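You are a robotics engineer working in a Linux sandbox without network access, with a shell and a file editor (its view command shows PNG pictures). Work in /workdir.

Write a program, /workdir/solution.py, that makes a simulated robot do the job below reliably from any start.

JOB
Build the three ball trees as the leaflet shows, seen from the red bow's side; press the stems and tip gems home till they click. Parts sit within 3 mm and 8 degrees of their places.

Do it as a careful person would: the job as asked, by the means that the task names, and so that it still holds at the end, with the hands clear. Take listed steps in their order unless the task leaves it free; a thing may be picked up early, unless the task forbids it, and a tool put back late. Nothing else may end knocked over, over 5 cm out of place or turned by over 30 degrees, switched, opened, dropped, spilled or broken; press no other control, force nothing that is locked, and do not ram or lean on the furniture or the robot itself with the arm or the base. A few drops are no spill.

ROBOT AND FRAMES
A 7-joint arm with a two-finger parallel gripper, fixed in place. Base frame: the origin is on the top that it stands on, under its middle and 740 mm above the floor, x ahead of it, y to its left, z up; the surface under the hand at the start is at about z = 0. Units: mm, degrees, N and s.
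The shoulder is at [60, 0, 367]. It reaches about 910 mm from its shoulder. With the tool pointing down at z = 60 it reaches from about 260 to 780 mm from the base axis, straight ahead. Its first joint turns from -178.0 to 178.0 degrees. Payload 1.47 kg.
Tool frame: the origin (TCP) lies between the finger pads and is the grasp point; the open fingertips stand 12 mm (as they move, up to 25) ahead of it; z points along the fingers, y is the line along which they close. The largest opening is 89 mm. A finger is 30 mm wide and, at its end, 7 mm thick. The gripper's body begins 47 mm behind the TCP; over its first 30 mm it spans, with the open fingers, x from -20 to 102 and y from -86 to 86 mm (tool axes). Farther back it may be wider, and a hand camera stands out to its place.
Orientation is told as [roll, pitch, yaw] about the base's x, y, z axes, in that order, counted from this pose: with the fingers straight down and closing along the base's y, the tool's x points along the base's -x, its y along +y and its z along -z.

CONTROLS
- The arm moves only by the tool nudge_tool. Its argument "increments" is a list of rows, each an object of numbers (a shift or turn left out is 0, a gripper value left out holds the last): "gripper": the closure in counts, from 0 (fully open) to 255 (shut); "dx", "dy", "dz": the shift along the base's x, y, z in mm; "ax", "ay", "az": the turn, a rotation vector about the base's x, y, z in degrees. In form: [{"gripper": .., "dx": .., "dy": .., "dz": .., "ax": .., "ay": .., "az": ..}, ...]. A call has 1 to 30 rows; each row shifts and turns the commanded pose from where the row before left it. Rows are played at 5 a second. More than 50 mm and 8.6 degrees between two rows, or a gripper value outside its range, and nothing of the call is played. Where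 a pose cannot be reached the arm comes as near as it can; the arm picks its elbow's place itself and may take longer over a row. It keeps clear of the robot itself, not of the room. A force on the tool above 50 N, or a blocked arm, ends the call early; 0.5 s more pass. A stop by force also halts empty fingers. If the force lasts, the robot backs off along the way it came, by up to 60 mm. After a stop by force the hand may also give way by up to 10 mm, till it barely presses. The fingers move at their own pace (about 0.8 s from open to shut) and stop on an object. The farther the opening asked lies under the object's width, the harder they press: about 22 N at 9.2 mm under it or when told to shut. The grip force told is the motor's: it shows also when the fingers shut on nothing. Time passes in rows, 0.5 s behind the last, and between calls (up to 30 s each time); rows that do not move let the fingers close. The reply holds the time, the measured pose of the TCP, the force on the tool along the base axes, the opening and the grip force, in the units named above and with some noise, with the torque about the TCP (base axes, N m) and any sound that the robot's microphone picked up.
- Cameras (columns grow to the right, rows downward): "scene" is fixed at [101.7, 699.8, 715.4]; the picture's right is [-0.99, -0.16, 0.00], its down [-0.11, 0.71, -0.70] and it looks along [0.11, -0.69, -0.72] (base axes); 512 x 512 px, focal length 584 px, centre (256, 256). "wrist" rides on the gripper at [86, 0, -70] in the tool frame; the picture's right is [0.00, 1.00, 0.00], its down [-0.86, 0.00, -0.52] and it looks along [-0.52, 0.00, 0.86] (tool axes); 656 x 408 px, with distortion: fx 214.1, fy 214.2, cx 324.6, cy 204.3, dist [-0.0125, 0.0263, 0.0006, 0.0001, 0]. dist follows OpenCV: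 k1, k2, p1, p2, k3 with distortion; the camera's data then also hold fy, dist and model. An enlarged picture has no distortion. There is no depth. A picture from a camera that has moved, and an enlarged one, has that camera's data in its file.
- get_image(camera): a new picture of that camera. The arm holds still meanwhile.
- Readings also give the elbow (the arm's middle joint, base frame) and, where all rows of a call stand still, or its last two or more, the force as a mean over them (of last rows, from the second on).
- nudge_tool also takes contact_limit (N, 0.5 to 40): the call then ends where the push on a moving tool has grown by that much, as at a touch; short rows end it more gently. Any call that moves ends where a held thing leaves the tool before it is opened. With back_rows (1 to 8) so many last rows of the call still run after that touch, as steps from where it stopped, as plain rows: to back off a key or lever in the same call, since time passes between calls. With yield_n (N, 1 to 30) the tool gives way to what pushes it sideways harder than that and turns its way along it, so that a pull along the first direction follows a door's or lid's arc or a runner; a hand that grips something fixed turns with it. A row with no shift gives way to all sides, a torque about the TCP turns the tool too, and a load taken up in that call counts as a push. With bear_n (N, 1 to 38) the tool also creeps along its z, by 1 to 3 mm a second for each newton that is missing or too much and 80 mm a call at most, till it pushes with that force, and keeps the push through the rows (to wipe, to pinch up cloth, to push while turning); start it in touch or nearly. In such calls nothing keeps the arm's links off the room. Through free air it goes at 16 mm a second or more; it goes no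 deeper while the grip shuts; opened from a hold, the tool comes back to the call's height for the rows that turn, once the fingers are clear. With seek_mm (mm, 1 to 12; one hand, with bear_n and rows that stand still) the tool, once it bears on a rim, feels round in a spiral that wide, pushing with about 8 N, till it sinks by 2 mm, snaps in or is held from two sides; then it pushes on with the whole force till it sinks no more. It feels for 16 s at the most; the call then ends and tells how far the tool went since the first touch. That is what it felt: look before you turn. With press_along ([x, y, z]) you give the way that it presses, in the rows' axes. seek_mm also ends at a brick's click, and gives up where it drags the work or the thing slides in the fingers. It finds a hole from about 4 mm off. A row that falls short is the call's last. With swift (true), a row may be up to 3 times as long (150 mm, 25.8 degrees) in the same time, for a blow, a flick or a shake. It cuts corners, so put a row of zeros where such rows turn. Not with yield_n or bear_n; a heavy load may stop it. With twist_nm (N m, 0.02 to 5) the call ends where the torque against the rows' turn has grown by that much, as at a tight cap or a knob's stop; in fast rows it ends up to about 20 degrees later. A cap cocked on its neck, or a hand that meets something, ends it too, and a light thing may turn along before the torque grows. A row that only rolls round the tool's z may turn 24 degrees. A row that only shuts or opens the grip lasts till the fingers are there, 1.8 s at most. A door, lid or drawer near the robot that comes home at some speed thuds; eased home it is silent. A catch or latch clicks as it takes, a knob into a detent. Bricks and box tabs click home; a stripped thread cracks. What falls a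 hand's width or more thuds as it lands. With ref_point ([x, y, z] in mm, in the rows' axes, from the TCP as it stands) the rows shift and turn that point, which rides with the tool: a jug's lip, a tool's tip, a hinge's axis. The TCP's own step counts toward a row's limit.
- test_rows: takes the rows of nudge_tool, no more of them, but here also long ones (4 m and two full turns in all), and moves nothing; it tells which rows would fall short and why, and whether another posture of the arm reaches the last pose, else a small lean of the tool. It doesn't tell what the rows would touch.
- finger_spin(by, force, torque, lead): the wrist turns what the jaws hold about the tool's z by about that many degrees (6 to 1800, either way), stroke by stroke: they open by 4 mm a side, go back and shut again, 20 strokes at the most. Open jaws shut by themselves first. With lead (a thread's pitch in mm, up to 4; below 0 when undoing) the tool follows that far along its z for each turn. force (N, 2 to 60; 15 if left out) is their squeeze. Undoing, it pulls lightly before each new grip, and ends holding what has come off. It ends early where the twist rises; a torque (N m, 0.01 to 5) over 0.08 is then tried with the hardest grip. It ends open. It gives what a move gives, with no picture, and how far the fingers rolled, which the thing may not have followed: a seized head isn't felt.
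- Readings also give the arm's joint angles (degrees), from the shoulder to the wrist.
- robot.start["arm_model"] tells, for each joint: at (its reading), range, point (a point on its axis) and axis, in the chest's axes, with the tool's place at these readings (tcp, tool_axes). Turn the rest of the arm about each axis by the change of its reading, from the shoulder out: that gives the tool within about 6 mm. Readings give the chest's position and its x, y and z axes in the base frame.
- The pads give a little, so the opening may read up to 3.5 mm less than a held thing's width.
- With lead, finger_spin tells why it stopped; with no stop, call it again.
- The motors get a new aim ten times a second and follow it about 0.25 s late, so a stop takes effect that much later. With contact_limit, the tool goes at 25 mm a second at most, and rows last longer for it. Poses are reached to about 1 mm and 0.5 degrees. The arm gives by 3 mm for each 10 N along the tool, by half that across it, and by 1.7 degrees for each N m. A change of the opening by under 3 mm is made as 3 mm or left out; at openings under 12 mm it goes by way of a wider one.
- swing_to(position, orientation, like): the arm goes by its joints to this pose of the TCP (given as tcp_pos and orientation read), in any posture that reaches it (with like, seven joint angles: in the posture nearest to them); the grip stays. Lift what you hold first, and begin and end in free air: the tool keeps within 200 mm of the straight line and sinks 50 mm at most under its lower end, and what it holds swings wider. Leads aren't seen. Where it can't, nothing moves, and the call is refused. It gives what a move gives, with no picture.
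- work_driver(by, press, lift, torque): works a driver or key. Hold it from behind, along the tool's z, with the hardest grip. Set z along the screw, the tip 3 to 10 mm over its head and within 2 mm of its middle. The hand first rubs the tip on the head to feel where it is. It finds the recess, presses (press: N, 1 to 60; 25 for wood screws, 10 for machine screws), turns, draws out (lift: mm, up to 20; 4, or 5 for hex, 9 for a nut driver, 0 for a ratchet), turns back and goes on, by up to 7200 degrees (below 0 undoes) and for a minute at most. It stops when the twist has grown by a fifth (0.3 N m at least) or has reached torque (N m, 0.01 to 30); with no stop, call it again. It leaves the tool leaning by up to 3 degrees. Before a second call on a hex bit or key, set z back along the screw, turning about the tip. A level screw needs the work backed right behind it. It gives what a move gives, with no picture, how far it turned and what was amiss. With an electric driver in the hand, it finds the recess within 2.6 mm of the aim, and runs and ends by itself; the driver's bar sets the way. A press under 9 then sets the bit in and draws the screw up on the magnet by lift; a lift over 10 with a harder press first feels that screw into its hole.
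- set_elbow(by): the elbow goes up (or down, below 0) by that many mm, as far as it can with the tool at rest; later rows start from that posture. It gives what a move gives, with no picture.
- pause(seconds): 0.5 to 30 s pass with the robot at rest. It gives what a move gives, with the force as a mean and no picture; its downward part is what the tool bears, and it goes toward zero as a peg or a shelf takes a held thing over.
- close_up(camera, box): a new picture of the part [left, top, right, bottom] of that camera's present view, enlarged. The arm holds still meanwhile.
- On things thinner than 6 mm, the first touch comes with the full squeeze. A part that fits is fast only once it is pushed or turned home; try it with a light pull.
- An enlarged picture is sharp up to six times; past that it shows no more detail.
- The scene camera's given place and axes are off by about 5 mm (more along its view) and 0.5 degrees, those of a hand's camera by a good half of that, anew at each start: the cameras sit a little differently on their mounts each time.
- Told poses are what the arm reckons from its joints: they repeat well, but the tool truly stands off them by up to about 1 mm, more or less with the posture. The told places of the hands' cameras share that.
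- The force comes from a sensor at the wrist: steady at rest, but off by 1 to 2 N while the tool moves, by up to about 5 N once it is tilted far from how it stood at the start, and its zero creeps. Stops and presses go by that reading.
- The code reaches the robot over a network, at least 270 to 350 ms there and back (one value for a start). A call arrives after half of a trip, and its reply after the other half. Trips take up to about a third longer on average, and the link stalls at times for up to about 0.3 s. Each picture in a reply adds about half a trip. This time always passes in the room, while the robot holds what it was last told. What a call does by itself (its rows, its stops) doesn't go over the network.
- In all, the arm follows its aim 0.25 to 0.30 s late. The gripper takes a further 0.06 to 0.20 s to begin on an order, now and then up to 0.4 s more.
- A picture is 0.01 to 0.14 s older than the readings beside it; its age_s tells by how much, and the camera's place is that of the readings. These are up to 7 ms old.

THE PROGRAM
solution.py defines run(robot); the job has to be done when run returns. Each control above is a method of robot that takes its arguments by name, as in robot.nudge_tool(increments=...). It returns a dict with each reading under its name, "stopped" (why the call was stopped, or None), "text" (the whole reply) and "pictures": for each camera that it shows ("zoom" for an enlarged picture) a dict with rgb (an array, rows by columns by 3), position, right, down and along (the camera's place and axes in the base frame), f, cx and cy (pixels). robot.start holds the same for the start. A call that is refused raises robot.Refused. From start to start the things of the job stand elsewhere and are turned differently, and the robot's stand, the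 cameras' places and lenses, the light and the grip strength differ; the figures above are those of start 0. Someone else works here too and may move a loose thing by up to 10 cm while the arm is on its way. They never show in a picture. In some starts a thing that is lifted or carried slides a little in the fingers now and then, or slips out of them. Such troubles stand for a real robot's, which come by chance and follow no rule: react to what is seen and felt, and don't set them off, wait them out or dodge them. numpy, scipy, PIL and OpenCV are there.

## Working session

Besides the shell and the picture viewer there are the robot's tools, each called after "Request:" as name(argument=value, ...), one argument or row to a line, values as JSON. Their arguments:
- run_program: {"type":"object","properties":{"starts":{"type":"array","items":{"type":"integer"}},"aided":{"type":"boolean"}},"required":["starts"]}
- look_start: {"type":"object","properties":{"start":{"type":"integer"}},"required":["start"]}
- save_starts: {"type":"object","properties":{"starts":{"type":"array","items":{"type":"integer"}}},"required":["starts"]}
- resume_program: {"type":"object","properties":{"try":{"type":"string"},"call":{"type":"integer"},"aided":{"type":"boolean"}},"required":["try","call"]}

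Start 0 reads:
clock: 0.0
tcp_pos: [450.7, -107.0, 298.1]
orientation: [-0.1, -0.1, 0.1]
force: [0.0, 0.0, 0.0]
wrist_torque: [0.0, 0.0, 0.0]
opening: 88.7
gripper_force: 0.1
joint angles: [-104.0, -53.9, 71.1, 128.8, 50.8, 80.4, 124.2]
elbow: [163.2, 208.0, 554.0]
chest position: [-0.0, -0.0, 367.0]
chest axes: [[1.0, 0.0004, 0.0], [-0.0004, 1.0, 0.0], [0.0, 0.0, 1.0]]
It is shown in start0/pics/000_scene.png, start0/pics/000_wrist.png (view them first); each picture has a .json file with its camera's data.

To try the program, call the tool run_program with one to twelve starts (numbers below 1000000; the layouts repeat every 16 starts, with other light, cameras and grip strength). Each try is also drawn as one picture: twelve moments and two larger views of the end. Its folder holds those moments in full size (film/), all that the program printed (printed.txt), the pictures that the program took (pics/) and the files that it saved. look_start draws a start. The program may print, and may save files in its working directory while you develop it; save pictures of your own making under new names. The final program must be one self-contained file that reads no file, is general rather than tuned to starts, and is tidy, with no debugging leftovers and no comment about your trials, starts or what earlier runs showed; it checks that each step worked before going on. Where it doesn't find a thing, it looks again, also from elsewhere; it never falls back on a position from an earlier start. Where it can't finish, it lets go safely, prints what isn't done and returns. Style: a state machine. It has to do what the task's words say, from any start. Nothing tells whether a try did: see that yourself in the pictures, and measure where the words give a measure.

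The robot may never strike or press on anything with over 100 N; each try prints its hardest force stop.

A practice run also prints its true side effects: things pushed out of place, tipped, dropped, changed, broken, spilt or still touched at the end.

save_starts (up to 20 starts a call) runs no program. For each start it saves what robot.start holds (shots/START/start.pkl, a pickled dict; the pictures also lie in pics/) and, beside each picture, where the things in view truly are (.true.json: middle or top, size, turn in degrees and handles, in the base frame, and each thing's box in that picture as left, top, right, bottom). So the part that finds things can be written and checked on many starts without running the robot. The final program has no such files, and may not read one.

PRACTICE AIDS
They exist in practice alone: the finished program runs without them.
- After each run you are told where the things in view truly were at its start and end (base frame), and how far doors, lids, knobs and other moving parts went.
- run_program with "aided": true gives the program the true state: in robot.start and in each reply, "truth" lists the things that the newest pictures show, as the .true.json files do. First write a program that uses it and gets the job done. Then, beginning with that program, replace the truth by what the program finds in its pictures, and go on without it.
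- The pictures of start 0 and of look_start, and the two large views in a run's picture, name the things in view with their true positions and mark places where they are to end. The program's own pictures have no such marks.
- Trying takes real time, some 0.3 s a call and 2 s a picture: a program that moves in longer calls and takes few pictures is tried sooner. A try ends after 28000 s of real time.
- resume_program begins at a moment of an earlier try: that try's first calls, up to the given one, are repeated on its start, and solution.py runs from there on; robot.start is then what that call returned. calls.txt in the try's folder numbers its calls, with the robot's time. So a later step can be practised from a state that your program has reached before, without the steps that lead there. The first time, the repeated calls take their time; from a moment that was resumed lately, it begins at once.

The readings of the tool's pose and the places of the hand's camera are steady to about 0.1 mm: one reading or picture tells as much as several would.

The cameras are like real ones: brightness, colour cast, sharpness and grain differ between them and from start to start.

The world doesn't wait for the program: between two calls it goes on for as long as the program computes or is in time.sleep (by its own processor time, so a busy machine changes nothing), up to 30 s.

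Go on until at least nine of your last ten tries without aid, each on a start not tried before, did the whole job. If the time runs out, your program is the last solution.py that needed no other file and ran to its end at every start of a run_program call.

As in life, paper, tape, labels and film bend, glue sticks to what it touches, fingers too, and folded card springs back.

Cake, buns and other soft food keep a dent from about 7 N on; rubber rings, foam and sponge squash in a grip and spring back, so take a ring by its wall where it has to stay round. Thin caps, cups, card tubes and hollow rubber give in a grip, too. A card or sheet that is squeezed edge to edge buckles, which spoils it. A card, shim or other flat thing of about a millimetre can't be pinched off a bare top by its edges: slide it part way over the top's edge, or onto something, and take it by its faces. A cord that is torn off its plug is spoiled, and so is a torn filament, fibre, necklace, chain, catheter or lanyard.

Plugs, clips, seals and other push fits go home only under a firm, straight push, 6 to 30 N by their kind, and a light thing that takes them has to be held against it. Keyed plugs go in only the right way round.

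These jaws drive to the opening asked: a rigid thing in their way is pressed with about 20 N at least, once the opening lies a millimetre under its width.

```bash
cd /workdir; ls -laR . | head -50; cat start0/pics/*.json; nproc; python3 -c "import cv2, scipy, numpy; print(cv2.__version__, scipy.__version__, numpy.__version__)"
```

```text
.:
total 16
drwxr-xr-x  4 agent agent 4096 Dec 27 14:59 .
drwxr-xr-x 22 root  root  4096 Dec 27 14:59 ..
drwxr-xr-x  2 agent agent 4096 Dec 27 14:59 pics
drwxr-xr-x  3 agent agent 4096 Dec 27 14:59 start0

./pics:
total 8
drwxr-xr-x 2 agent agent 4096 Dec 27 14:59 .
drwxr-xr-x 4 agent agent 4096 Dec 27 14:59 ..

./start0:
total 12
drwxr-xr-x 3 agent agent 4096 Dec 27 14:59 .
drwxr-xr-x 4 agent agent 4096 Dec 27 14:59 ..
drwxr-xr-x 2 agent agent 4096 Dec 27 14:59 pics

./start0/pics:
total 832
drwxr-xr-x 2 agent agent   4096 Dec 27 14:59 .
drwxr-xr-x 3 agent agent   4096 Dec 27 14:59 ..
-rw-r--r-- 1 agent agent    193 Jan  1  1970 000_scene.json
-rw-r--r-- 1 agent agent 392985 Jan  1  1970 000_scene.png
-rw-r--r-- 1 agent agent    273 Jan  1  1970 000_wrist.json
-rw-r--r-- 1 agent agent 438331 Jan  1  1970 000_wrist.png
{"position": [101.7, 699.8, 715.4], "right": [-0.9876, -0.157, 0.0], "down": [-0.1123, 0.7064, -0.6988], "along": [0.1097, -0.6902, -0.7153], "f": 584.2, "cx": 256.0, "cy": 256.0, "age_s": 0.1}{"position": [365.3, -106.9, 369.3], "right": [-0.0023, 1.0, -0.0017], "down": [0.8561, 0.0029, 0.5168], "along": [0.5168, -0.0002, -0.8561], "f": 214.1, "cx": 324.6, "cy": 204.3, "fy": 214.2, "dist": [-0.0125, 0.0263, 0.0006, 0.0001, 0], "model": "radial", "age_s": 0.021}2
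4.12.0 1.16.1 2.3.5
```

View /workdir/start0/pics/000_scene.png

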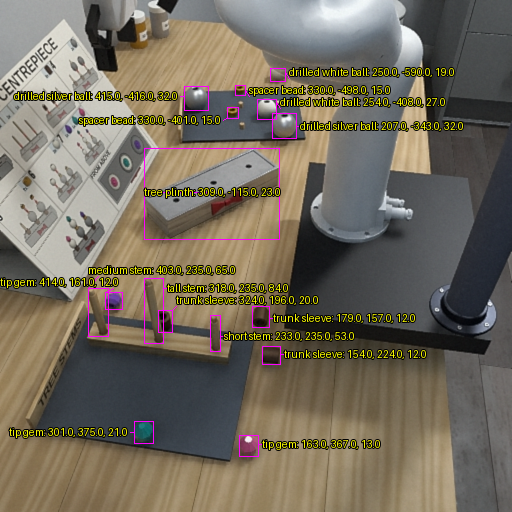

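View /workdir/start0/pics/000_wrist.png

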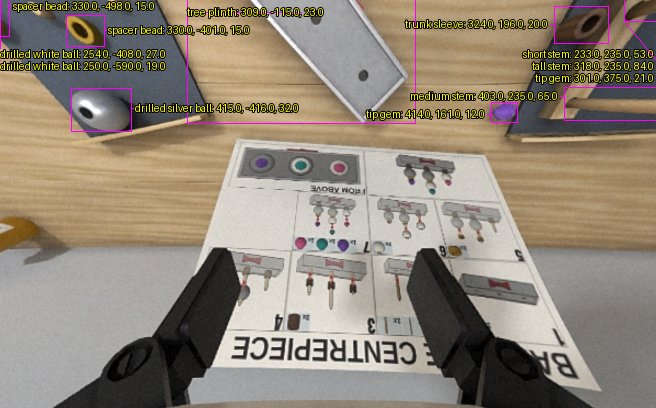

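Request:
save_starts(
  starts=[0,1,2,3,4,5,6,7,8,9,10,11,12,13,14,15],
)

```text
shots/0: start.pkl, pics/000_scene.true.json, pics/000_wrist.true.json
shots/1: start.pkl, pics/000_scene.true.json, pics/000_wrist.true.json
shots/2: start.pkl, pics/000_scene.true.json, pics/000_wrist.true.json
shots/3: start.pkl, pics/000_scene.true.json, pics/000_wrist.true.json
shots/4: start.pkl, pics/000_scene.true.json, pics/000_wrist.true.json
shots/5: start.pkl, pics/000_scene.true.json, pics/000_wrist.true.json
shots/6: start.pkl, pics/000_scene.true.json, pics/000_wrist.true.json
shots/7: start.pkl, pics/000_scene.true.json, pics/000_wrist.true.json
shots/8: start.pkl, pics/000_scene.true.json, pics/000_wrist.true.json
shots/9: start.pkl, pics/000_scene.true.json, pics/000_wrist.true.json
shots/10: start.pkl, pics/000_scene.true.json, pics/000_wrist.true.json
shots/11: start.pkl, pics/000_scene.true.json, pics/000_wrist.true.json
shots/12: start.pkl, pics/000_scene.true.json, pics/000_wrist.true.json
shots/13: start.pkl, pics/000_scene.true.json, pics/000_wrist.true.json
shots/14: start.pkl, pics/000_scene.true.json, pics/000_wrist.true.json
shots/15: start.pkl, pics/000_scene.true.json, pics/000_wrist.true.json
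```

Request:
look_start(
  start=1,
)

```text
clock: 0.0
tcp_pos: [403.2, 138.8, 363.5]
orientation: [0.0, 0.0, 0.1]
force: [0.0, 0.0, 0.0]
wrist_torque: [0.0, 0.0, 0.0]
opening: 88.8
gripper_force: 0.0
joint angles: [74.9, -30.2, -44.2, 130.5, -21.5, 73.3, -138.7]
elbow: [64.9, -119.8, 639.1]
chest position: [-0.0, 0.2, 367.0]
chest axes: [[1.0, 0.0004, 0.0], [-0.0004, 1.0, 0.0], [0.0, 0.0, 1.0]]
pictures: runs/002_start1/pics/000_scene.png, runs/002_start1/pics/000_wrist.png
```

```bash
cd /workdir; ls -R shots/0 runs; cat shots/0/pics/000_scene.true.json; echo; cat shots/0/pics/000_wrist.true.json; python3 -c "
import pickle
d=pickle.load(open('shots/0/start.pkl','rb'))
for k,v in d.items():
    if k=='pictures':
        for c,p in v.items(): print(c,{a:(b if a!='rgb' else b.shape) for a,b in p.items()})
    else: print(k,v)
"
```

```text
runs:
002_start1

runs/002_start1:
pics

runs/002_start1/pics:
000_scene.json
000_scene.png
000_wrist.json
000_wrist.png

shots/0:
pics
start.pkl

shots/0/pics:
000_scene.json
000_scene.png
000_scene.true.json
000_wrist.json
000_wrist.png
000_wrist.true.json
{"time_s": 0.0, "things": [{"name": "tree plinth", "centre": [309.0, -115.0, 23.0], "size": [250.0, 86.0, 45.0], "yaw": -133.0, "tilt": 0, "foot_top_z": [0.0, 45.0], "box": [144, 148, 279, 239]}, {"name": "trunk sleeve", "centre": [154.0, 224.0, 12.0], "size": [24.0, 24.0, 24.0], "yaw": 91.0, "tilt": 90, "foot_top_z": [-5.0, 28.0], "box": [262, 346, 280, 364]}, {"name": "drilled white ball", "centre": [254.0, -408.0, 27.0], "size": [42.0, 42.0, 37.0], "yaw": 106.0, "tilt": 0, "foot_top_z": [8.0, 45.0], "box": [257, 99, 276, 119]}, {"name": "trunk sleeve", "centre": [179.0, 157.0, 12.0], "size": [24.0, 24.0, 24.0], "yaw": 4.0, "tilt": 90, "foot_top_z": [-5.0, 29.0], "box": [252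, 306, 269, 327]}, {"name": "drilled silver ball", "centre": [207.0, -343.0, 32.0], "size": [52.0, 52.0, 48.0], "yaw": 24.0, "tilt": 0, "foot_top_z": [8.0, 56.0], "box": [272, 113, 296, 138]}, {"name": "spacer bead", "centre": [330.0, -401.0, 15.0], "size": [24.0, 24.0, 13.0], "yaw": -127.0, "tilt": 0, "foot_top_z": [8.0, 21.0], "box": [227, 107, 238, 118]}, {"name": "drilled white ball", "centre": [250.0, -590.0, 19.0], "size": [42.0, 42.0, 37.0], "yaw": -87.0, "tilt": 180, "foot_top_z": [0.0, 37.0], "box": [270, 68, 285, 81]}, {"name": "trunk sleeve", "centre": [324.0, 196.0, 20.0], "size": [24.0, 24.0, 24.0], "yaw": -70.0, "tilt": 0, "foot_top_z": [8.0, 32.0], "box": [158, 310, 172, 332]}, {"name": "drilled silver ball", "centre": [415.0, -416.0, 32.0], "size": [52.0, 52.0, 48.0], "yaw": 139.0, "tilt": 0, "foot_top_z": [8.0, 56.0], "box": [184, 86, 208, 110]}, {"name": "spacer bead", "centre": [330.0, -498.0, 15.0], "size": [24.0, 24.0, 13.0], "yaw": 119.0, "tilt": 0, "foot_top_z": [8.0, 21.0], "box": [235, 85, 245, 95]}, {"name": "short stem", "centre": [233.0, 235.0, 53.0], "size": [12.0, 12.0, 90.0], "yaw": -90.0, "tilt": 0, "foot_top_z": [8.0, 98.0], "box": [210, 315, 220, 351]}, {"name": "tip gem", "centre": [163.0, 367.0, 13.0], "size": [25.0, 25.0, 26.0], "yaw": 130.0, "tilt": 0, "foot_top_z": [0.0, 26.0], "box": [239, 435, 258, 456]}, {"name": "tall stem", "centre": [318.0, 235.0, 84.0], "size": [12.0, 12.0, 152.0], "yaw": -90.0, "tilt": 0, "foot_top_z": [8.0, 160.0], "box": [144, 278, 163, 343]}, {"name": "tip gem", "centre": [301.0, 375.0, 21.0], "size": [25.0, 25.0, 26.0], "yaw": -124.0, "tilt": 0, "foot_top_z": [8.0, 34.0], "box": [134, 421, 153, 443]}, {"name": "medium stem", "centre": [403.0, 235.0, 65.0], "size": [12.0, 12.0, 114.0], "yaw": -90.0, "tilt":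 0, "foot_top_z": [8.0, 122.0], "box": [88, 288, 108, 336]}, {"name": "tip gem", "centre": [414.0, 161.0, 12.0], "size": [25.0, 25.0, 26.0], "yaw": -1.0, "tilt": 90, "foot_top_z": [-2.0, 27.0], "box": [105, 292, 122, 309]}]}
{"time_s": 0.0, "things": [{"name": "tree plinth", "centre": [309.0, -115.0, 23.0], "size": [250.0, 86.0, 45.0], "yaw": -133.0, "tilt": 0, "foot_top_z": [0.0, 45.0], "box": [187, -100, 415, 123]}, {"name": "trunk sleeve", "centre": [154.0, 224.0, 12.0], "size": [24.0, 24.0, 24.0], "yaw": 91.0, "tilt": 90, "foot_top_z": [-5.0, 28.0]}, {"name": "drilled white ball", "centre": [254.0, -408.0, 27.0], "size": [42.0, 42.0, 37.0], "yaw": 106.0, "tilt": 0, "foot_top_z": [8.0, 45.0], "box": [-106, -175, 39, -51]}, {"name": "trunk sleeve", "centre": [179.0, 157.0, 12.0], "size": [24.0, 24.0, 24.0], "yaw": 4.0, "tilt": 90, "foot_top_z": [-5.0, 29.0]}, {"name": "drilled silver ball", "centre": [207.0, -343.0, 32.0], "size": [52.0, 52.0, 48.0], "yaw": 24.0, "tilt": 0, "foot_top_z": [8.0, 56.0]}, {"name": "spacer bead", "centre": [330.0, -401.0, 15.0], "size": [24.0, 24.0, 13.0], "yaw": -127.0, "tilt": 0, "foot_top_z": [8.0, 21.0], "box": [66, 15, 104, 46]}, {"name": "drilled white ball", "centre": [250.0, -590.0, 19.0], "size": [42.0, 42.0, 37.0], "yaw": -87.0, "tilt": 180, "foot_top_z": [0.0, 37.0], "box": [-523, -327, -288, -143]}, {"name": "trunk sleeve", "centre": [324.0, 196.0, 20.0], "size": [24.0, 24.0, 24.0], "yaw": -70.0, "tilt": 0, "foot_top_z": [8.0, 32.0], "box": [554, 6, 608, 43]}, {"name": "drilled silver ball", "centre": [415.0, -416.0, 32.0], "size": [52.0, 52.0, 48.0], "yaw": 139.0, "tilt": 0, "foot_top_z": [8.0, 56.0], "box": [71, 88, 131, 131]}, {"name": "spacer bead", "centre": [330.0, -498.0, 15.0], "size": [24.0, 24.0, 13.0], "yaw": 119.0, "tilt":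 0, "foot_top_z": [8.0, 21.0], "box": [-53, -4, 9, 36]}, {"name": "short stem", "centre": [233.0, 235.0, 53.0], "size": [12.0, 12.0, 90.0], "yaw": -90.0, "tilt": 0, "foot_top_z": [8.0, 98.0], "box": [767, -206, 843, -160]}, {"name": "tip gem", "centre": [163.0, 367.0, 13.0], "size": [25.0, 25.0, 26.0], "yaw": 130.0, "tilt": 0, "foot_top_z": [0.0, 26.0]}, {"name": "tall stem", "centre": [318.0, 235.0, 84.0], "size": [12.0, 12.0, 152.0], "yaw": -90.0, "tilt": 0, "foot_top_z": [8.0, 160.0], "box": [624, -144, 1074, 21]}, {"name": "tip gem", "centre": [301.0, 375.0, 21.0], "size": [25.0, 25.0, 26.0], "yaw": -124.0, "tilt": 0, "foot_top_z": [8.0, 34.0], "box": [812, -100, 937, -25]}, {"name": "medium stem", "centre": [403.0, 235.0, 65.0], "size": [12.0, 12.0, 114.0], "yaw": -90.0, "tilt": 0, "foot_top_z": [8.0, 122.0], "box": [564, 87, 697, 120]}, {"name": "tip gem", "centre": [414.0, 161.0, 12.0], "size": [25.0, 25.0, 26.0], "yaw": -1.0, "tilt": 90, "foot_top_z": [-2.0, 27.0], "box": [491, 102, 517, 122]}]}stopped None
text clock: 0.0
tcp_pos: [450.7, -107.0, 298.1]
orientation: [-0.1, -0.1, 0.1]
force: [0.0, 0.0, 0.0]
wrist_torque: [0.0, 0.0, 0.0]
opening: 88.7
gripper_force: 0.1
joint angles: [-104.0, -53.9, 71.1, 128.8, 50.8, 80.4, 124.2]
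elbow: [163.2, 208.0, 554.0]
chest position: [-0.0, -0.0, 367.0]
chest axes: [[1.0, 0.0004, 0.0], [-0.0004, 1.0, 0.0], [0.0, 0.0, 1.0]]
clock 0.0
tcp_pos [450.7, -107.0, 298.1]
orientation [-0.1, -0.1, 0.1]
force [0.0, 0.0, 0.0]
wrist_torque [0.0, 0.0, 0.0]
opening 88.7
gripper_force 0.1
joint angles [-104.0, -53.9, 71.1, 128.8, 50.8, 80.4, 124.2]
elbow [163.2, 208.0, 554.0]
chest position [-0.0, -0.0, 367.0]
chest axes [[1.0, 0.0004, 0.0], [-0.0004, 1.0, 0.0], [0.0, 0.0, 1.0]]
scene {'position': array([101.7, 699.8, 715.4]), 'right': array([-0.9876, -0.157 ,  0.    ]), 'down': array([-0.1123,  0.7064, -0.6988]), 'along': array([ 0.1097, -0.6902, -0.7153]), 'f': 584.2, 'cx': 256.0, 'cy': 256.0, 'age_s': 0.1, 'rgb': (512, 512, 3)}
wrist {'position': array([ 365.3, -106.9,  369.3]), 'right': array([-0.0023,  1.    , -0.0017]), 'down': array([0.8561, 0.0029, 0.5168]), 'along': array([ 5.168e-01, -2.000e-04, -8.561e-01]), 'f': 214.1, 'cx': 324.6, 'cy': 204.3, 'fy': 214.2, 'dist': array([-0.0125,  0.0263,  0.0006,  0.0001,  0.    ]), 'model': 'radial', 'age_s': 0.021, 'rgb': (408, 656, 3)}
arm_model {'at': [-104.02, -53.88, 71.08, 128.85, 50.8, 80.37, 124.2], 'range': [[-175.0, 175.0], [-116.0, 118.0], [-175.0, 175.0], [-3.0, 181.0], [-175.0, 175.0], [-95.0, 178.0], [-175.0, 175.0]], 'point': [[60.0, 0.0, 0.0], [60.0, 0.0, 0.0], [117.4, 229.6, 172.8], [163.1, 207.8, 186.5], [407.7, -44.0, 178.1], [407.7, -44.0, 178.1], [450.6, -106.9, 81.2]], 'axis': [[0.0, 0.0, 1.0], [0.9702, -0.2423, 0.0], [0.1957, 0.7837, 0.5895], [0.4498, 0.4625, -0.7641], [0.5559, -0.8146, -0.1658], [0.826, 0.5637, 0.0002], [0.001, -0.0011, -1.0]], 'slides': [False, False, False, False, False, False, False], 'tcp': [450.8, -107.1, -68.6], 'tool_axes': [[-1.0, -0.0019, -0.001], [-0.0019, 1.0, -0.0011], [0.001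, -0.0011, -1.0]]}
```

View /workdir/runs/002_start1/pics/000_scene.png

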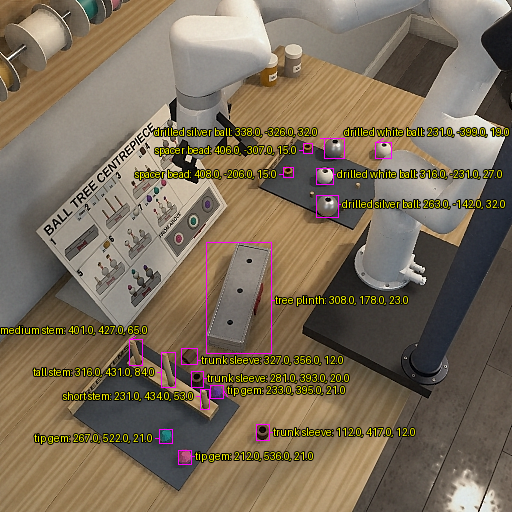

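View /workdir/runs/002_start1/pics/000_wrist.png

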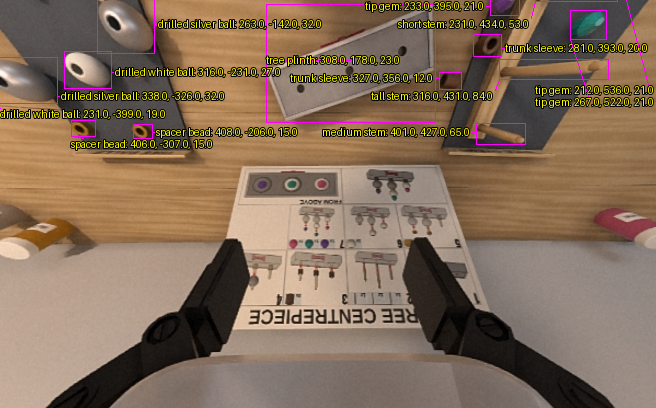

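```bash
cd /workdir; mkdir -p dev; cat > dev/tab.py <<'E'
import json,pickle,numpy as np,cv2
for s in range(16):
    d=pickle.load(open(f'shots/{s}/start.pkl','rb'))
    T={}
    for c in ('scene','wrist'):
        for t in json.load(open(f'shots/{s}/pics/000_{c}.true.json'))['things']:
            T[(t['name'],tuple(t['centre']))]=t
    print('==',s,d['tcp_pos'],d['joint angles'],d['pictures']['scene']['position'],len(T))
    for k in sorted(T):
        t=T[k]; print('  ',t['name'][:20].ljust(20),[int(x) for x in t['centre']],[int(x) for x in t['size']],int(t['yaw']),t['tilt'])
E
python3 dev/tab.py | head -140
python3 - <<'E'
import pickle,numpy as np,cv2
for k in range(4):
    ims=[pickle.load(open(f'/workdir/shots/{s}/start.pkl','rb'))['pictures']['scene']['rgb'] for s in range(4*k,4*k+4)]
    m=np.vstack([np.hstack(ims[:2]),np.hstack(ims[2:])])
    cv2.imwrite(f'/workdir/dev/scene{k}.png',cv2.resize(m[:,:,::-1],None,fx=1.5,fy=1.5,interpolation=cv2.INTER_CUBIC))
E
```

```text
== 0 [450.7, -107.0, 298.1] [-104.0, -53.9, 71.1, 128.8, 50.8, 80.4, 124.2] [101.7 699.8 715.4] 16
   drilled silver ball  [207, -343, 32] [52, 52, 48] 24 0
   drilled silver ball  [415, -416, 32] [52, 52, 48] 139 0
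   drilled white ball   [250, -590, 19] [42, 42, 37] -87 180
   drilled white ball   [254, -408, 27] [42, 42, 37] 106 0
   medium stem          [403, 235, 65] [12, 12, 114] -90 0
   short stem           [233, 235, 53] [12, 12, 90] -90 0
   spacer bead          [330, -498, 15] [24, 24, 13] 119 0
   spacer bead          [330, -401, 15] [24, 24, 13] -127 0
   tall stem            [318, 235, 84] [12, 12, 152] -90 0
   tip gem              [163, 367, 13] [25, 25, 26] 130 0
   tip gem              [301, 375, 21] [25, 25, 26] -124 0
   tip gem              [414, 161, 12] [25, 25, 26] -1 90
   tree plinth          [309, -115, 23] [250, 86, 45] -133 0
   trunk sleeve         [154, 224, 12] [24, 24, 24] 91 90
   trunk sleeve         [179, 157, 12] [24, 24, 24] 4 90
   trunk sleeve         [324, 196, 20] [24, 24, 24] -70 0
== 1 [403.2, 138.8, 363.5] [74.9, -30.2, -44.2, 130.5, -21.5, 73.3, -138.7] [-108.8  810.  1210.5] 16
   drilled silver ball  [263, -142, 32] [52, 52, 48] -132 0
   drilled silver ball  [338, -326, 32] [52, 52, 48] -28 0
   drilled white ball   [231, -399, 19] [42, 42, 37] -146 180
   drilled white ball   [316, -231, 27] [42, 42, 37] -70 0
   medium stem          [401, 427, 65] [12, 12, 114] -92 0
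   short stem           [231, 434, 53] [12, 12, 90] -92 0
   spacer bead          [406, -307, 15] [24, 24, 13] 26 0
   spacer bead          [408, -206, 15] [24, 24, 13] 81 0
   tall stem            [316, 431, 84] [12, 12, 152] -92 0
   tip gem              [212, 536, 21] [25, 25, 26] -163 0
   tip gem              [233, 395, 21] [25, 25, 26] 99 0
   tip gem              [267, 522, 21] [25, 25, 26] 114 0
   tree plinth          [308, 178, 23] [250, 86, 45] -73 0
   trunk sleeve         [112, 417, 12] [24, 24, 24] 79 0
   trunk sleeve         [281, 393, 20] [24, 24, 24] -1 0
   trunk sleeve         [327, 356, 12] [24, 24, 24] -6 90
== 2 [452.1, 283.3, 318.2] [24.8, 3.3, 11.3, 114.6, -0.8, 62.1, -143.5] [-106.6  817.5  752. ] 16
   drilled silver ball  [202, 17, 26] [52, 52, 48] -53 30
   drilled silver ball  [272, -473, 26] [52, 52, 48] 46 47
   drilled white ball   [277, -241, 27] [42, 42, 37] -117 0
   drilled white ball   [318, -170, 27] [42, 42, 37] -90 0
   medium stem          [403, 435, 65] [12, 12, 114] -90 0
   short stem           [233, 435, 53] [12, 12, 90] -90 0
   spacer bead          [345, -108, 7] [24, 24, 13] -32 0
   spacer bead          [407, -328, 15] [24, 24, 13] -178 0
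   tall stem            [318, 435, 84] [12, 12, 152] -90 0
   tip gem              [192, 450, 21] [25, 25, 26] -171 0
   tip gem              [271, 364, 12] [25, 25, 26] -3 90
   tip gem              [337, 394, 21] [25, 25, 26] 30 0
   tree plinth          [300, 148, 23] [250, 86, 45] -105 0
   trunk sleeve         [213, 577, 20] [24, 24, 24] -132 0
   trunk sleeve         [360, 571, 20] [24, 24, 24] 69 0
   trunk sleeve         [403, 495, 20] [24, 24, 24] -90 0
== 3 [502.8, -179.5, 288.5] [-2.9, 4.1, -19.5, 119.0, 1.7, 57.2, 156.5] [ 14.  623.9 937.4] 16
   drilled silver ball  [252, -176, 32] [52, 52, 48] -67 0
   drilled silver ball  [395, -183, 32] [52, 52, 48] 177 0
   drilled white ball   [234, -314, 27] [42, 42, 37] 171 0
   drilled white ball   [337, -286, 27] [42, 42, 37] 78 0
   medium stem          [403, 385, 65] [12, 12, 114] -90 0
   short stem           [233, 385, 53] [12, 12, 90] -90 0
   spacer bead          [376, -365, 11] [24, 24, 13] 63 31
   spacer bead          [458, -306, 15] [24, 24, 13] -178 0
   tall stem            [318, 385, 84] [12, 12, 152] -90 0
   tip gem              [186, 407, 21] [25, 25, 26] -100 0
   tip gem              [325, 465, 21] [25, 25, 26] 21 0
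   tip gem              [381, 528, 21] [25, 25, 26] 54 0
   tree plinth          [323, 31, 23] [250, 86, 45] 54 0
   trunk sleeve         [117, 493, 12] [24, 24, 24] 87 0
   trunk sleeve         [279, 460, 20] [24, 24, 24] -154 0
   trunk sleeve         [433, 491, 20] [24, 24, 24] 163 0
== 4 [465.8, 261.3, 257.5] [8.6, 7.7, 24.8, 120.5, -4.1, 52.5, -144.3] [  23.1  581.2 1009.6] 16
   drilled silver ball  [264, -358, 32] [52, 52, 48] -109 0
   drilled silver ball  [302, -282, 32] [52, 52, 48] 1 0
   drilled white ball   [186, -446, 19] [42, 42, 37] -15 180
   drilled white ball   [353, -491, 21] [42, 42, 37] 56 35
   medium stem          [403, 385, 65] [12, 12, 114] -90 0
   short stem           [233, 385, 53] [12, 12, 90] -90 0
   spacer bead          [304, -175, 12] [24, 24, 13] -72 38
   spacer bead          [360, -225, 15] [24, 24, 13] 123 0
   tall stem            [318, 385, 84] [12, 12, 152] -90 0
   tip gem              [92, 512, 13] [25, 25, 26] 68 0
   tip gem              [263, 444, 21] [25, 25, 26] 177 0
   tip gem              [359, 431, 21] [25, 25, 26] -23 0
   tree plinth          [292, 93, 23] [250, 86, 45] -59 0
   trunk sleeve         [202, 465, 20] [24, 24, 24] -90 0
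   trunk sleeve         [391, 342, 20] [24, 24, 24] 146 0
   trunk sleeve         [417, 430, 20] [24, 24, 24] -136 0
== 5 [459.5, 271.9, 306.5] [17.8, 3.9, 16.8, 116.0, -1.3, 60.3, -144.8] [-466.4  776.6 1124.6] 16
   drilled silver ball  [309, -251, 32] [52, 52, 48] -92 0
   drilled white ball   [281, -139, 27] [42, 42, 37] 24 0
   leaflet              [543, 149, 133] [420, 193, 265] -81 0
   medium stem          [403, 435, 65] [12, 12, 114] -90 0
   short stem           [233, 435, 53] [12, 12, 90] -90 0
   spacer bead          [376, -226, 15] [24, 24, 13] -149 0
   spacer bead          [408, -122, 11] [24, 24, 13] 47 31
   stem board           [318, 490, 18] [200, 270, 36] -90 0
   tall stem            [318, 435, 84] [12, 12, 152] -90 0
   tip gem              [191, 582, 21] [25, 25, 26] 76 0
   tip gem              [232, 398, 21] [25, 25, 26] 1 0
   tip gem              [269, 570, 21] [25, 25, 26] 19 0
   tree plinth          [285, 140, 23] [250, 86, 45] 59 0
   trunk sleeve         [155, 434, 12] [24, 24, 24] 104 90
   trunk sleeve         [288, 493, 20] [24, 24, 24] 104 0
   trunk sleeve         [362, 498, 20] [24, 24, 24] 36 0
== 6 [273.4, 389.3, 349.2] [55.5, -5.6, 5.5, 119.5, 0.6, 66.2, -119.3] [-348.3 1076.5 1052.6] 16
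   drilled silver ball  [242, -95, 32] [52, 52, 48] -95 0
   drilled silver ball  [272, -206, 32] [52, 52, 48] -152 0
   drilled white ball   [350, -81, 27] [42, 42, 37] 134 0
   drilled white ball   [420, -259, 27] [42, 42, 37] -29 0
   medium stem          [403, 485, 65] [12, 12, 114] -90 0
   short stem           [233, 485, 53] [12, 12, 90] -90 0
   spacer bead          [349, -249, 15] [24, 24, 13] 125 0
   spacer bead          [352, -174, 15] [24, 24, 13] -179 0
   tall stem            [318, 485, 84] [12, 12, 152] -90 0
   tip gem              [67, 627, 13] [25, 25, 26] -50 0
   tip gem              [207, 655, 13] [25, 25, 26] -142 0
   tip gem              [300, 676, 11] [25, 25, 26] 70 128
   tree plinth          [306, 233, 23] [250, 86, 45] -90 0
   trunk sleeve         [86, 495, 12] [24, 24, 24] -39 0
   trunk sleeve         [262, 449, 20] [24, 24, 24] 77 0
   trunk sleeve         [318, 444, 20] [24, 24, 24] -85 0
== 7 [398.1, 276.5, 255.3] [33.1, -1.0, 6.1, 130.7, 0.1, 50.4, -140.8] [-176.4 1191.2  828. ] 16
   drilled silver ball  [236, -227, 32] [52, 52, 48] -65 0
   drilled silver ball  [352, -94, 26] [52, 52, 48] 176 81
   drilled white ball   [426, -315, 27] [42, 42, 37] 13 0
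   leaflet              [573, 173, 133] [420, 193, 265] -91 0
   medium stem          [403, 435, 65] [12, 12, 114] -90 0
   short stem           [233, 435, 53] [12, 12, 90] -90 0
   spacer bead          [207, -164, 15] [24, 24, 13] 170 0
   spacer bead          [317, -338, 11] [24, 24, 13] 71 28
   tall stem            [318, 435, 84] [12, 12, 152] -90 0
   tip gem              [126, 470, 13] [25, 25, 26] -75 0
   tip gem              [253, 566, 21] [25, 25, 26] -2 0
   tip gem              [428, 574, 21] [25, 25, 26] -5 0
   tree plinth          [316, 68, 23] [250, 86, 45] -87 0
   trunk sleeve         [100, 564, 12] [24, 24, 24] 28 0
   trunk sleeve         [264, 361, 12] [24, 24, 24] 5 90
   trunk sleeve         [275, 484, 20] [24, 24, 24] 167 0
== 8 [458.4, 63.2, 356.7] [91.3, -43.7, -64.0, 123.6, -38.9, 81.5, -137.9] [-49.7 879.6 780.7] 16
   drilled silver ball  [183, -203, 32] [52, 52, 48] -54 0
   drilled silver ball  [262, -281, 32] [52, 52, 48] 34 0
   drilled white ball   [247, -72, 19] [42, 42, 37] 92 0Exception ignored on flushing sys.stdout:
BrokenPipeError: [Errno 32] Broken pipe
```

View /workdir/dev/scene0.png

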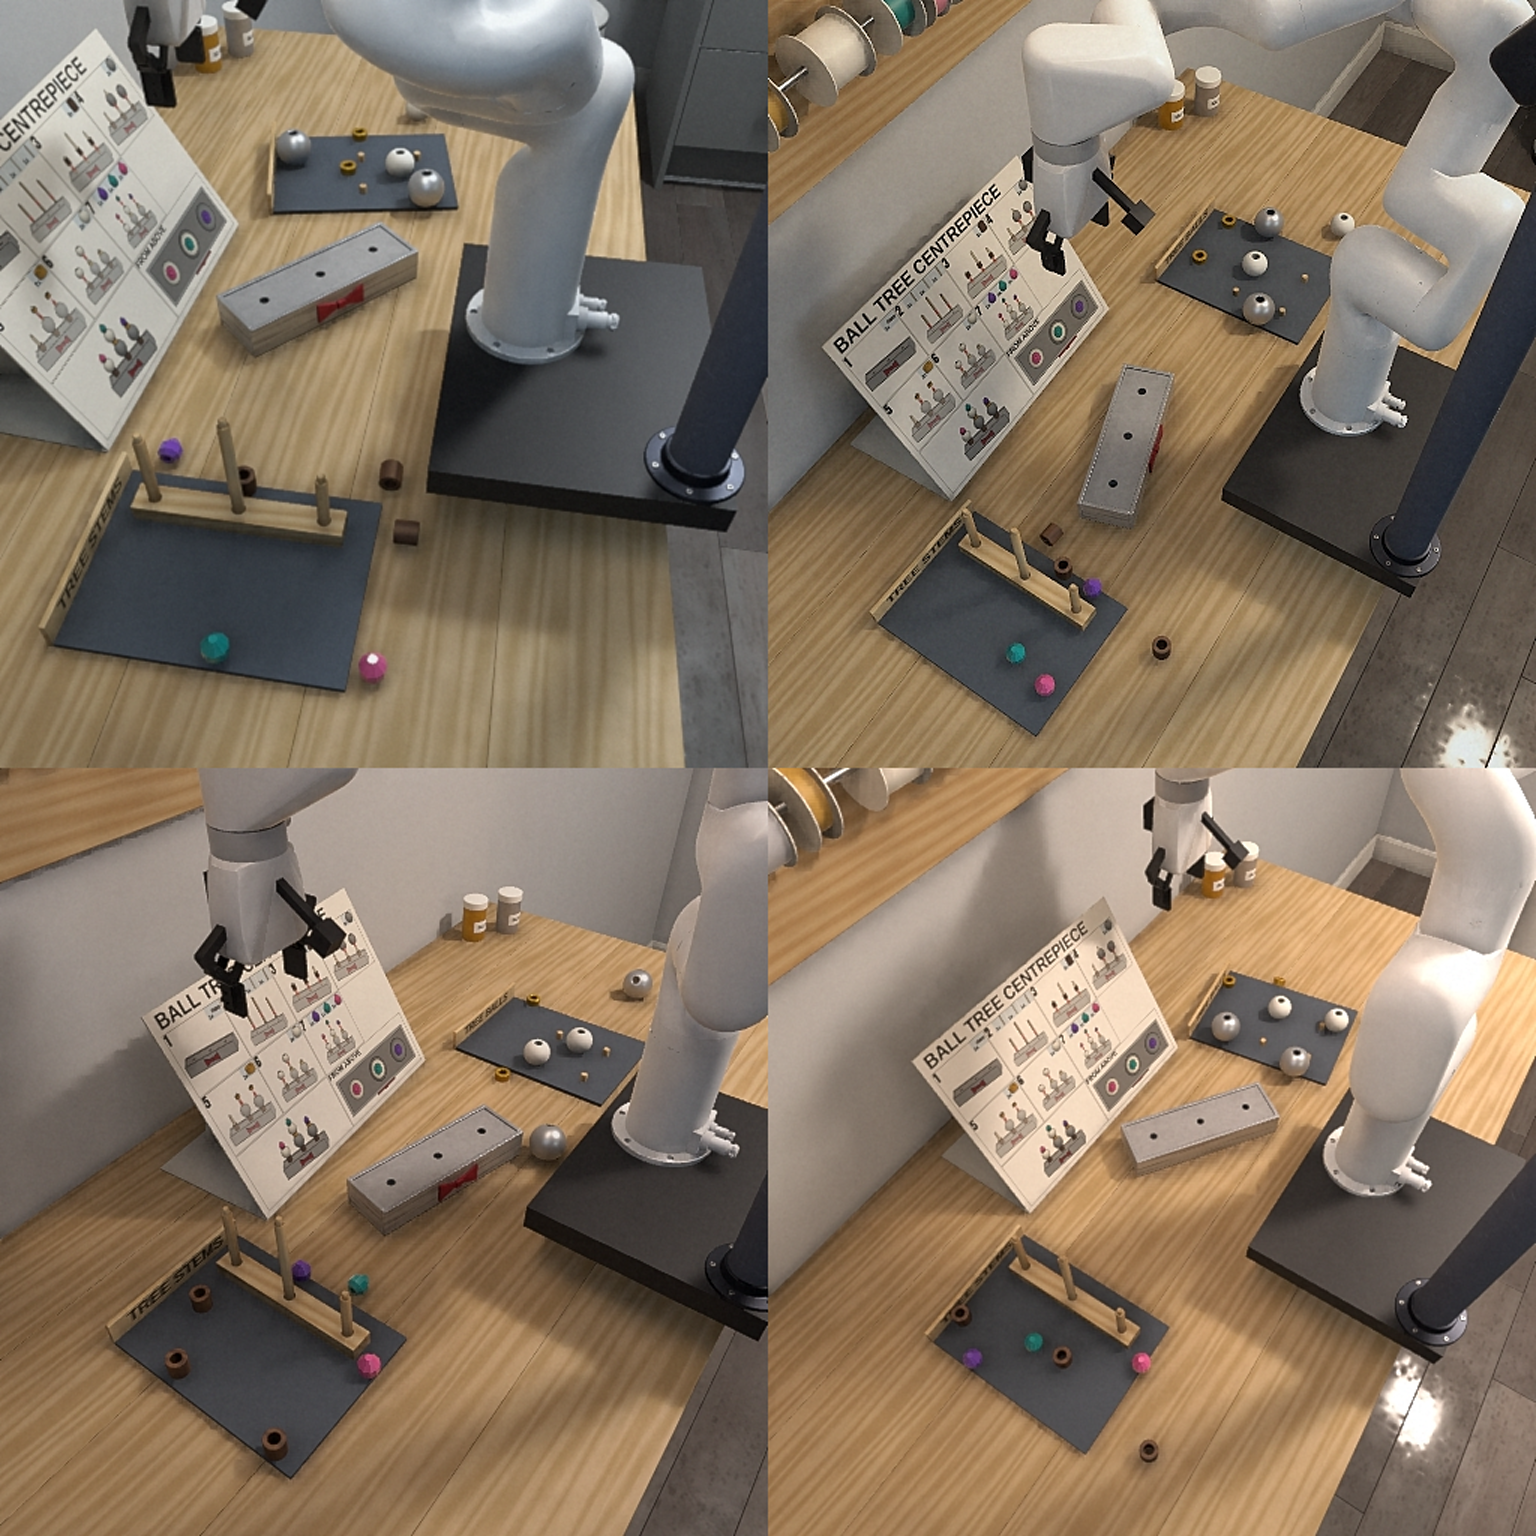

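```bash
cd /workdir; python3 dev/tab.py | tail -n +137
```

```text
== 8 [458.4, 63.2, 356.7] [91.3, -43.7, -64.0, 123.6, -38.9, 81.5, -137.9] [-49.7 879.6 780.7] 16
   drilled silver ball  [183, -203, 32] [52, 52, 48] -54 0
   drilled silver ball  [262, -281, 32] [52, 52, 48] 34 0
   drilled white ball   [247, -72, 19] [42, 42, 37] 92 0
   drilled white ball   [333, -53, 19] [42, 42, 37] 82 180
   medium stem          [353, 485, 65] [12, 12, 114] -90 0
   short stem           [183, 485, 53] [12, 12, 90] -90 0
   spacer bead          [326, -207, 15] [24, 24, 13] 128 0
   spacer bead          [365, -249, 15] [24, 24, 13] -173 0
   tall stem            [268, 485, 84] [12, 12, 152] -90 0
   tip gem              [145, 606, 21] [25, 25, 26] 88 0
   tip gem              [307, 582, 21] [25, 25, 26] -10 0
   tip gem              [372, 626, 21] [25, 25, 26] -73 0
   tree plinth          [253, 165, 23] [250, 86, 45] -97 0
   trunk sleeve         [12, 456, 12] [24, 24, 24] 19 0
   trunk sleeve         [287, 522, 20] [24, 24, 24] 88 0
   trunk sleeve         [326, 445, 20] [24, 24, 24] 97 0
== 9 [370.4, 278.7, 292.9] [36.3, -7.7, 5.4, 131.2, 0.9, 56.5, -138.9] [-67.2 800.8 874.7] 16
   drilled silver ball  [179, -198, 32] [52, 52, 48] -83 0
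   drilled silver ball  [298, -333, 32] [52, 52, 48] -71 0
   drilled white ball   [167, -308, 27] [42, 42, 37] 5 0
   drilled white ball   [247, -225, 27] [42, 42, 37] 86 0
   medium stem          [353, 435, 65] [12, 12, 114] -90 0
   short stem           [183, 435, 53] [12, 12, 90] -90 0
   spacer bead          [250, -160, 15] [24, 24, 13] 91 0
   spacer bead          [324, -241, 15] [24, 24, 13] -4 0
   tall stem            [268, 435, 84] [12, 12, 152] -90 0
   tip gem              [120, 506, 14] [25, 25, 26] 97 10
   tip gem              [200, 543, 21] [25, 25, 26] -5 0
   tip gem              [274, 580, 21] [25, 25, 26] -173 0
   tree plinth          [278, 131, 23] [250, 86, 45] 119 0
   trunk sleeve         [107, 449, 12] [24, 24, 24] -91 90
   trunk sleeve         [159, 589, 20] [24, 24, 24] -45 0
   trunk sleeve         [214, 400, 20] [24, 24, 24] -63 0
== 10 [99.0, 499.4, 351.0] [80.4, 5.1, 5.3, 106.9, -0.5, 68.0, -94.1] [-168.8 1021.2  409. ] 16
   drilled silver ball  [238, -91, 32] [52, 52, 48] 82 0
   drilled silver ball  [379, -435, 26] [52, 52, 48] 103 30
   drilled white ball   [284, -193, 27] [42, 42, 37] 87 0
   drilled white ball   [297, -261, 27] [42, 42, 37] 13 0
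   medium stem          [403, 485, 65] [12, 12, 114] -90 0
   short stem           [233, 485, 53] [12, 12, 90] -90 0
   spacer bead          [351, -120, 15] [24, 24, 13] -170 0
   spacer bead          [409, -86, 15] [24, 24, 13] 42 0
   tall stem            [318, 485, 84] [12, 12, 152] -90 0
   tip gem              [161, 552, 13] [25, 25, 26] -10 0
   tip gem              [256, 626, 21] [25, 25, 26] -65 0
   tip gem              [384, 542, 21] [25, 25, 26] -23 0
   tree plinth          [247, 175, 23] [250, 86, 45] 116 0
   trunk sleeve         [49, 457, 12] [24, 24, 24] -69 0
   trunk sleeve         [211, 411, 12] [24, 24, 24] -4 90
   trunk sleeve         [260, 556, 20] [24, 24, 24] -21 0
== 11 [325.1, 299.4, 331.6] [42.5, -13.4, 5.6, 130.2, 1.5, 63.2, -132.5] [560.7 621.8 872.1] 16
   drilled silver ball  [115, -375, 32] [52, 52, 48] -148 0
   drilled silver ball  [117, -224, 32] [52, 52, 48] -129 0
   drilled white ball   [25, -298, 27] [42, 42, 37] -147 0
   drilled white ball   [183, -278, 27] [42, 42, 37] -129 0
   medium stem          [663, 93, 65] [12, 12, 114] -135 0
   short stem           [543, 213, 53] [12, 12, 90] -135 0
   spacer bead          [205, -351, 15] [24, 24, 13] 54 0
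   spacer bead          [249, -298, 15] [24, 24, 13] -171 0
   tall stem            [603, 153, 84] [12, 12, 152] -135 0
   tip gem              [466, 178, 11] [25, 25, 26] 123 127
   tip gem              [508, 360, 13] [25, 25, 26] 35 0
   tip gem              [686, 287, 21] [25, 25, 26] 139 0
   tree plinth          [331, -99, 23] [250, 86, 45] 10 0
   trunk sleeve         [557, 269, 20] [24, 24, 24] 109 0
   trunk sleeve         [646, 312, 20] [24, 24, 24] 15 0
   trunk sleeve         [678, 175, 20] [24, 24, 24] 65 0
== 12 [320.3, 293.7, 287.0] [42.5, -12.0, 5.6, 136.6, 1.5, 55.4, -132.8] [-282.8  701.9 1177.6] 16
   drilled silver ball  [208, -243, 32] [52, 52, 48] 0 0
   drilled silver ball  [320, -377, 32] [52, 52, 48] -147 0
   drilled white ball   [313, -236, 27] [42, 42, 37] 71 0
   medium stem          [403, 335, 65] [12, 12, 114] -90 0
   short stem           [233, 335, 53] [12, 12, 90] -90 0
   spacer bead          [383, -306, 15] [24, 24, 13] 112 0
   spacer bead          [396, -385, 15] [24, 24, 13] 26 0
   stem board           [318, 390, 18] [200, 270, 36] -90 0
   tall stem            [318, 335, 84] [12, 12, 152] -90 0
   tip gem              [169, 340, 13] [25, 25, 26] 55 0
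   tip gem              [375, 400, 21] [25, 25, 26] -125 0
   tip gem              [403, 458, 21] [25, 25, 26] -90 0
   tree plinth          [314, 77, 23] [250, 86, 45] -50 0
   trunk sleeve         [101, 411, 12] [24, 24, 24] -6 0
   trunk sleeve         [263, 446, 20] [24, 24, 24] -178 0
   trunk sleeve         [269, 387, 20] [24, 24, 24] 72 0
== 13 [283.9, 393.4, 334.0] [54.2, -3.3, 6.0, 119.6, 0.4, 63.8, -120.1] [-140.4  704.5  848.8] 16
   drilled silver ball  [222, -276, 32] [52, 52, 48] 83 0
   drilled silver ball  [318, -205, 32] [52, 52, 48] -90 0
   drilled white ball   [309, -86, 27] [42, 42, 37] 38 0
   drilled white ball   [426, -269, 27] [42, 42, 37] -34 0
   medium stem          [403, 485, 65] [12, 12, 114] -90 0
   short stem           [233, 485, 53] [12, 12, 90] -90 0
   spacer bead          [313, -288, 11] [24, 24, 13] -149 28
   spacer bead          [399, -171, 15] [24, 24, 13] 151 0
   tall stem            [318, 485, 84] [12, 12, 152] -90 0
   tip gem              [44, 473, 13] [25, 25, 26] 86 0
   tip gem              [319, 527, 21] [25, 25, 26] 113 0
   tip gem              [365, 514, 21] [25, 25, 26] -19 0
   tree plinth          [296, 137, 23] [250, 86, 45] 91 0
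   trunk sleeve         [178, 424, 12] [24, 24, 24] -52 0
   trunk sleeve         [217, 572, 20] [24, 24, 24] 4 0
   trunk sleeve         [396, 442, 20] [24, 24, 24] -136 0
== 14 [267.5, 367.4, 339.0] [54.1, -9.5, 6.1, 125.1, 1.1, 64.3, -120.4] [-184.1  832.5  757.4] 16
   drilled silver ball  [238, -163, 32] [52, 52, 48] -88 0
   drilled silver ball  [303, -420, 24] [52, 52, 48] -123 180
   drilled white ball   [197, -286, 27] [42, 42, 37] -60 0
   drilled white ball   [412, -258, 27] [42, 42, 37] 28 0
   medium stem          [403, 435, 65] [12, 12, 114] -90 0
   short stem           [233, 435, 53] [12, 12, 90] -90 0
   spacer bead          [344, -259, 15] [24, 24, 13] -25 0
   spacer bead          [379, -139, 15] [24, 24, 13] 176 0
   tall stem            [318, 435, 84] [12, 12, 152] -90 0
   tip gem              [204, 532, 21] [25, 25, 26] 141 0
   tip gem              [244, 393, 21] [25, 25, 26] 96 0
   tip gem              [368, 512, 21] [25, 25, 26] 121 0
   tree plinth          [312, 149, 23] [250, 86, 45] 128 0
   trunk sleeve         [74, 553, 12] [24, 24, 24] -13 0
   trunk sleeve         [347, 604, 16] [24, 24, 24] -84 26
   trunk sleeve         [408, 619, 12] [24, 24, 24] -177 90
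== 15 [504.5, -161.1, 270.2] [2.7, 4.5, -23.1, 121.8, 2.3, 53.9, 158.4] [566.  651.8 854. ] 16
   drilled silver ball  [94, -410, 32] [52, 52, 48] -124 0
   drilled silver ball  [116, -215, 32] [52, 52, 48] -136 0
   drilled white ball   [223, -276, 27] [42, 42, 37] -142 0
   leaflet              [615, -199, 133] [420, 193, 265] -135 0
   medium stem          [663, 93, 65] [12, 12, 114] -135 0
   short stem           [543, 213, 53] [12, 12, 90] -135 0
   spacer bead          [56, -275, 15] [24, 24, 13] -10 0
   spacer bead          [286, -323, 12] [24, 24, 13] -57 37
   tall stem            [603, 153, 84] [12, 12, 152] -135 0
   tip gem              [537, 352, 13] [25, 25, 26] -77 0
   tip gem              [630, 258, 21] [25, 25, 26] 74 0
   tip gem              [711, 245, 21] [25, 25, 26] 47 0
   tree plinth          [377, -80, 23] [250, 86, 45] -104 0
   trunk sleeve         [511, 139, 12] [24, 24, 24] -48 90
   trunk sleeve         [532, 260, 20] [24, 24, 24] 12 0
   trunk sleeve         [605, 211, 20] [24, 24, 24] 153 0
```

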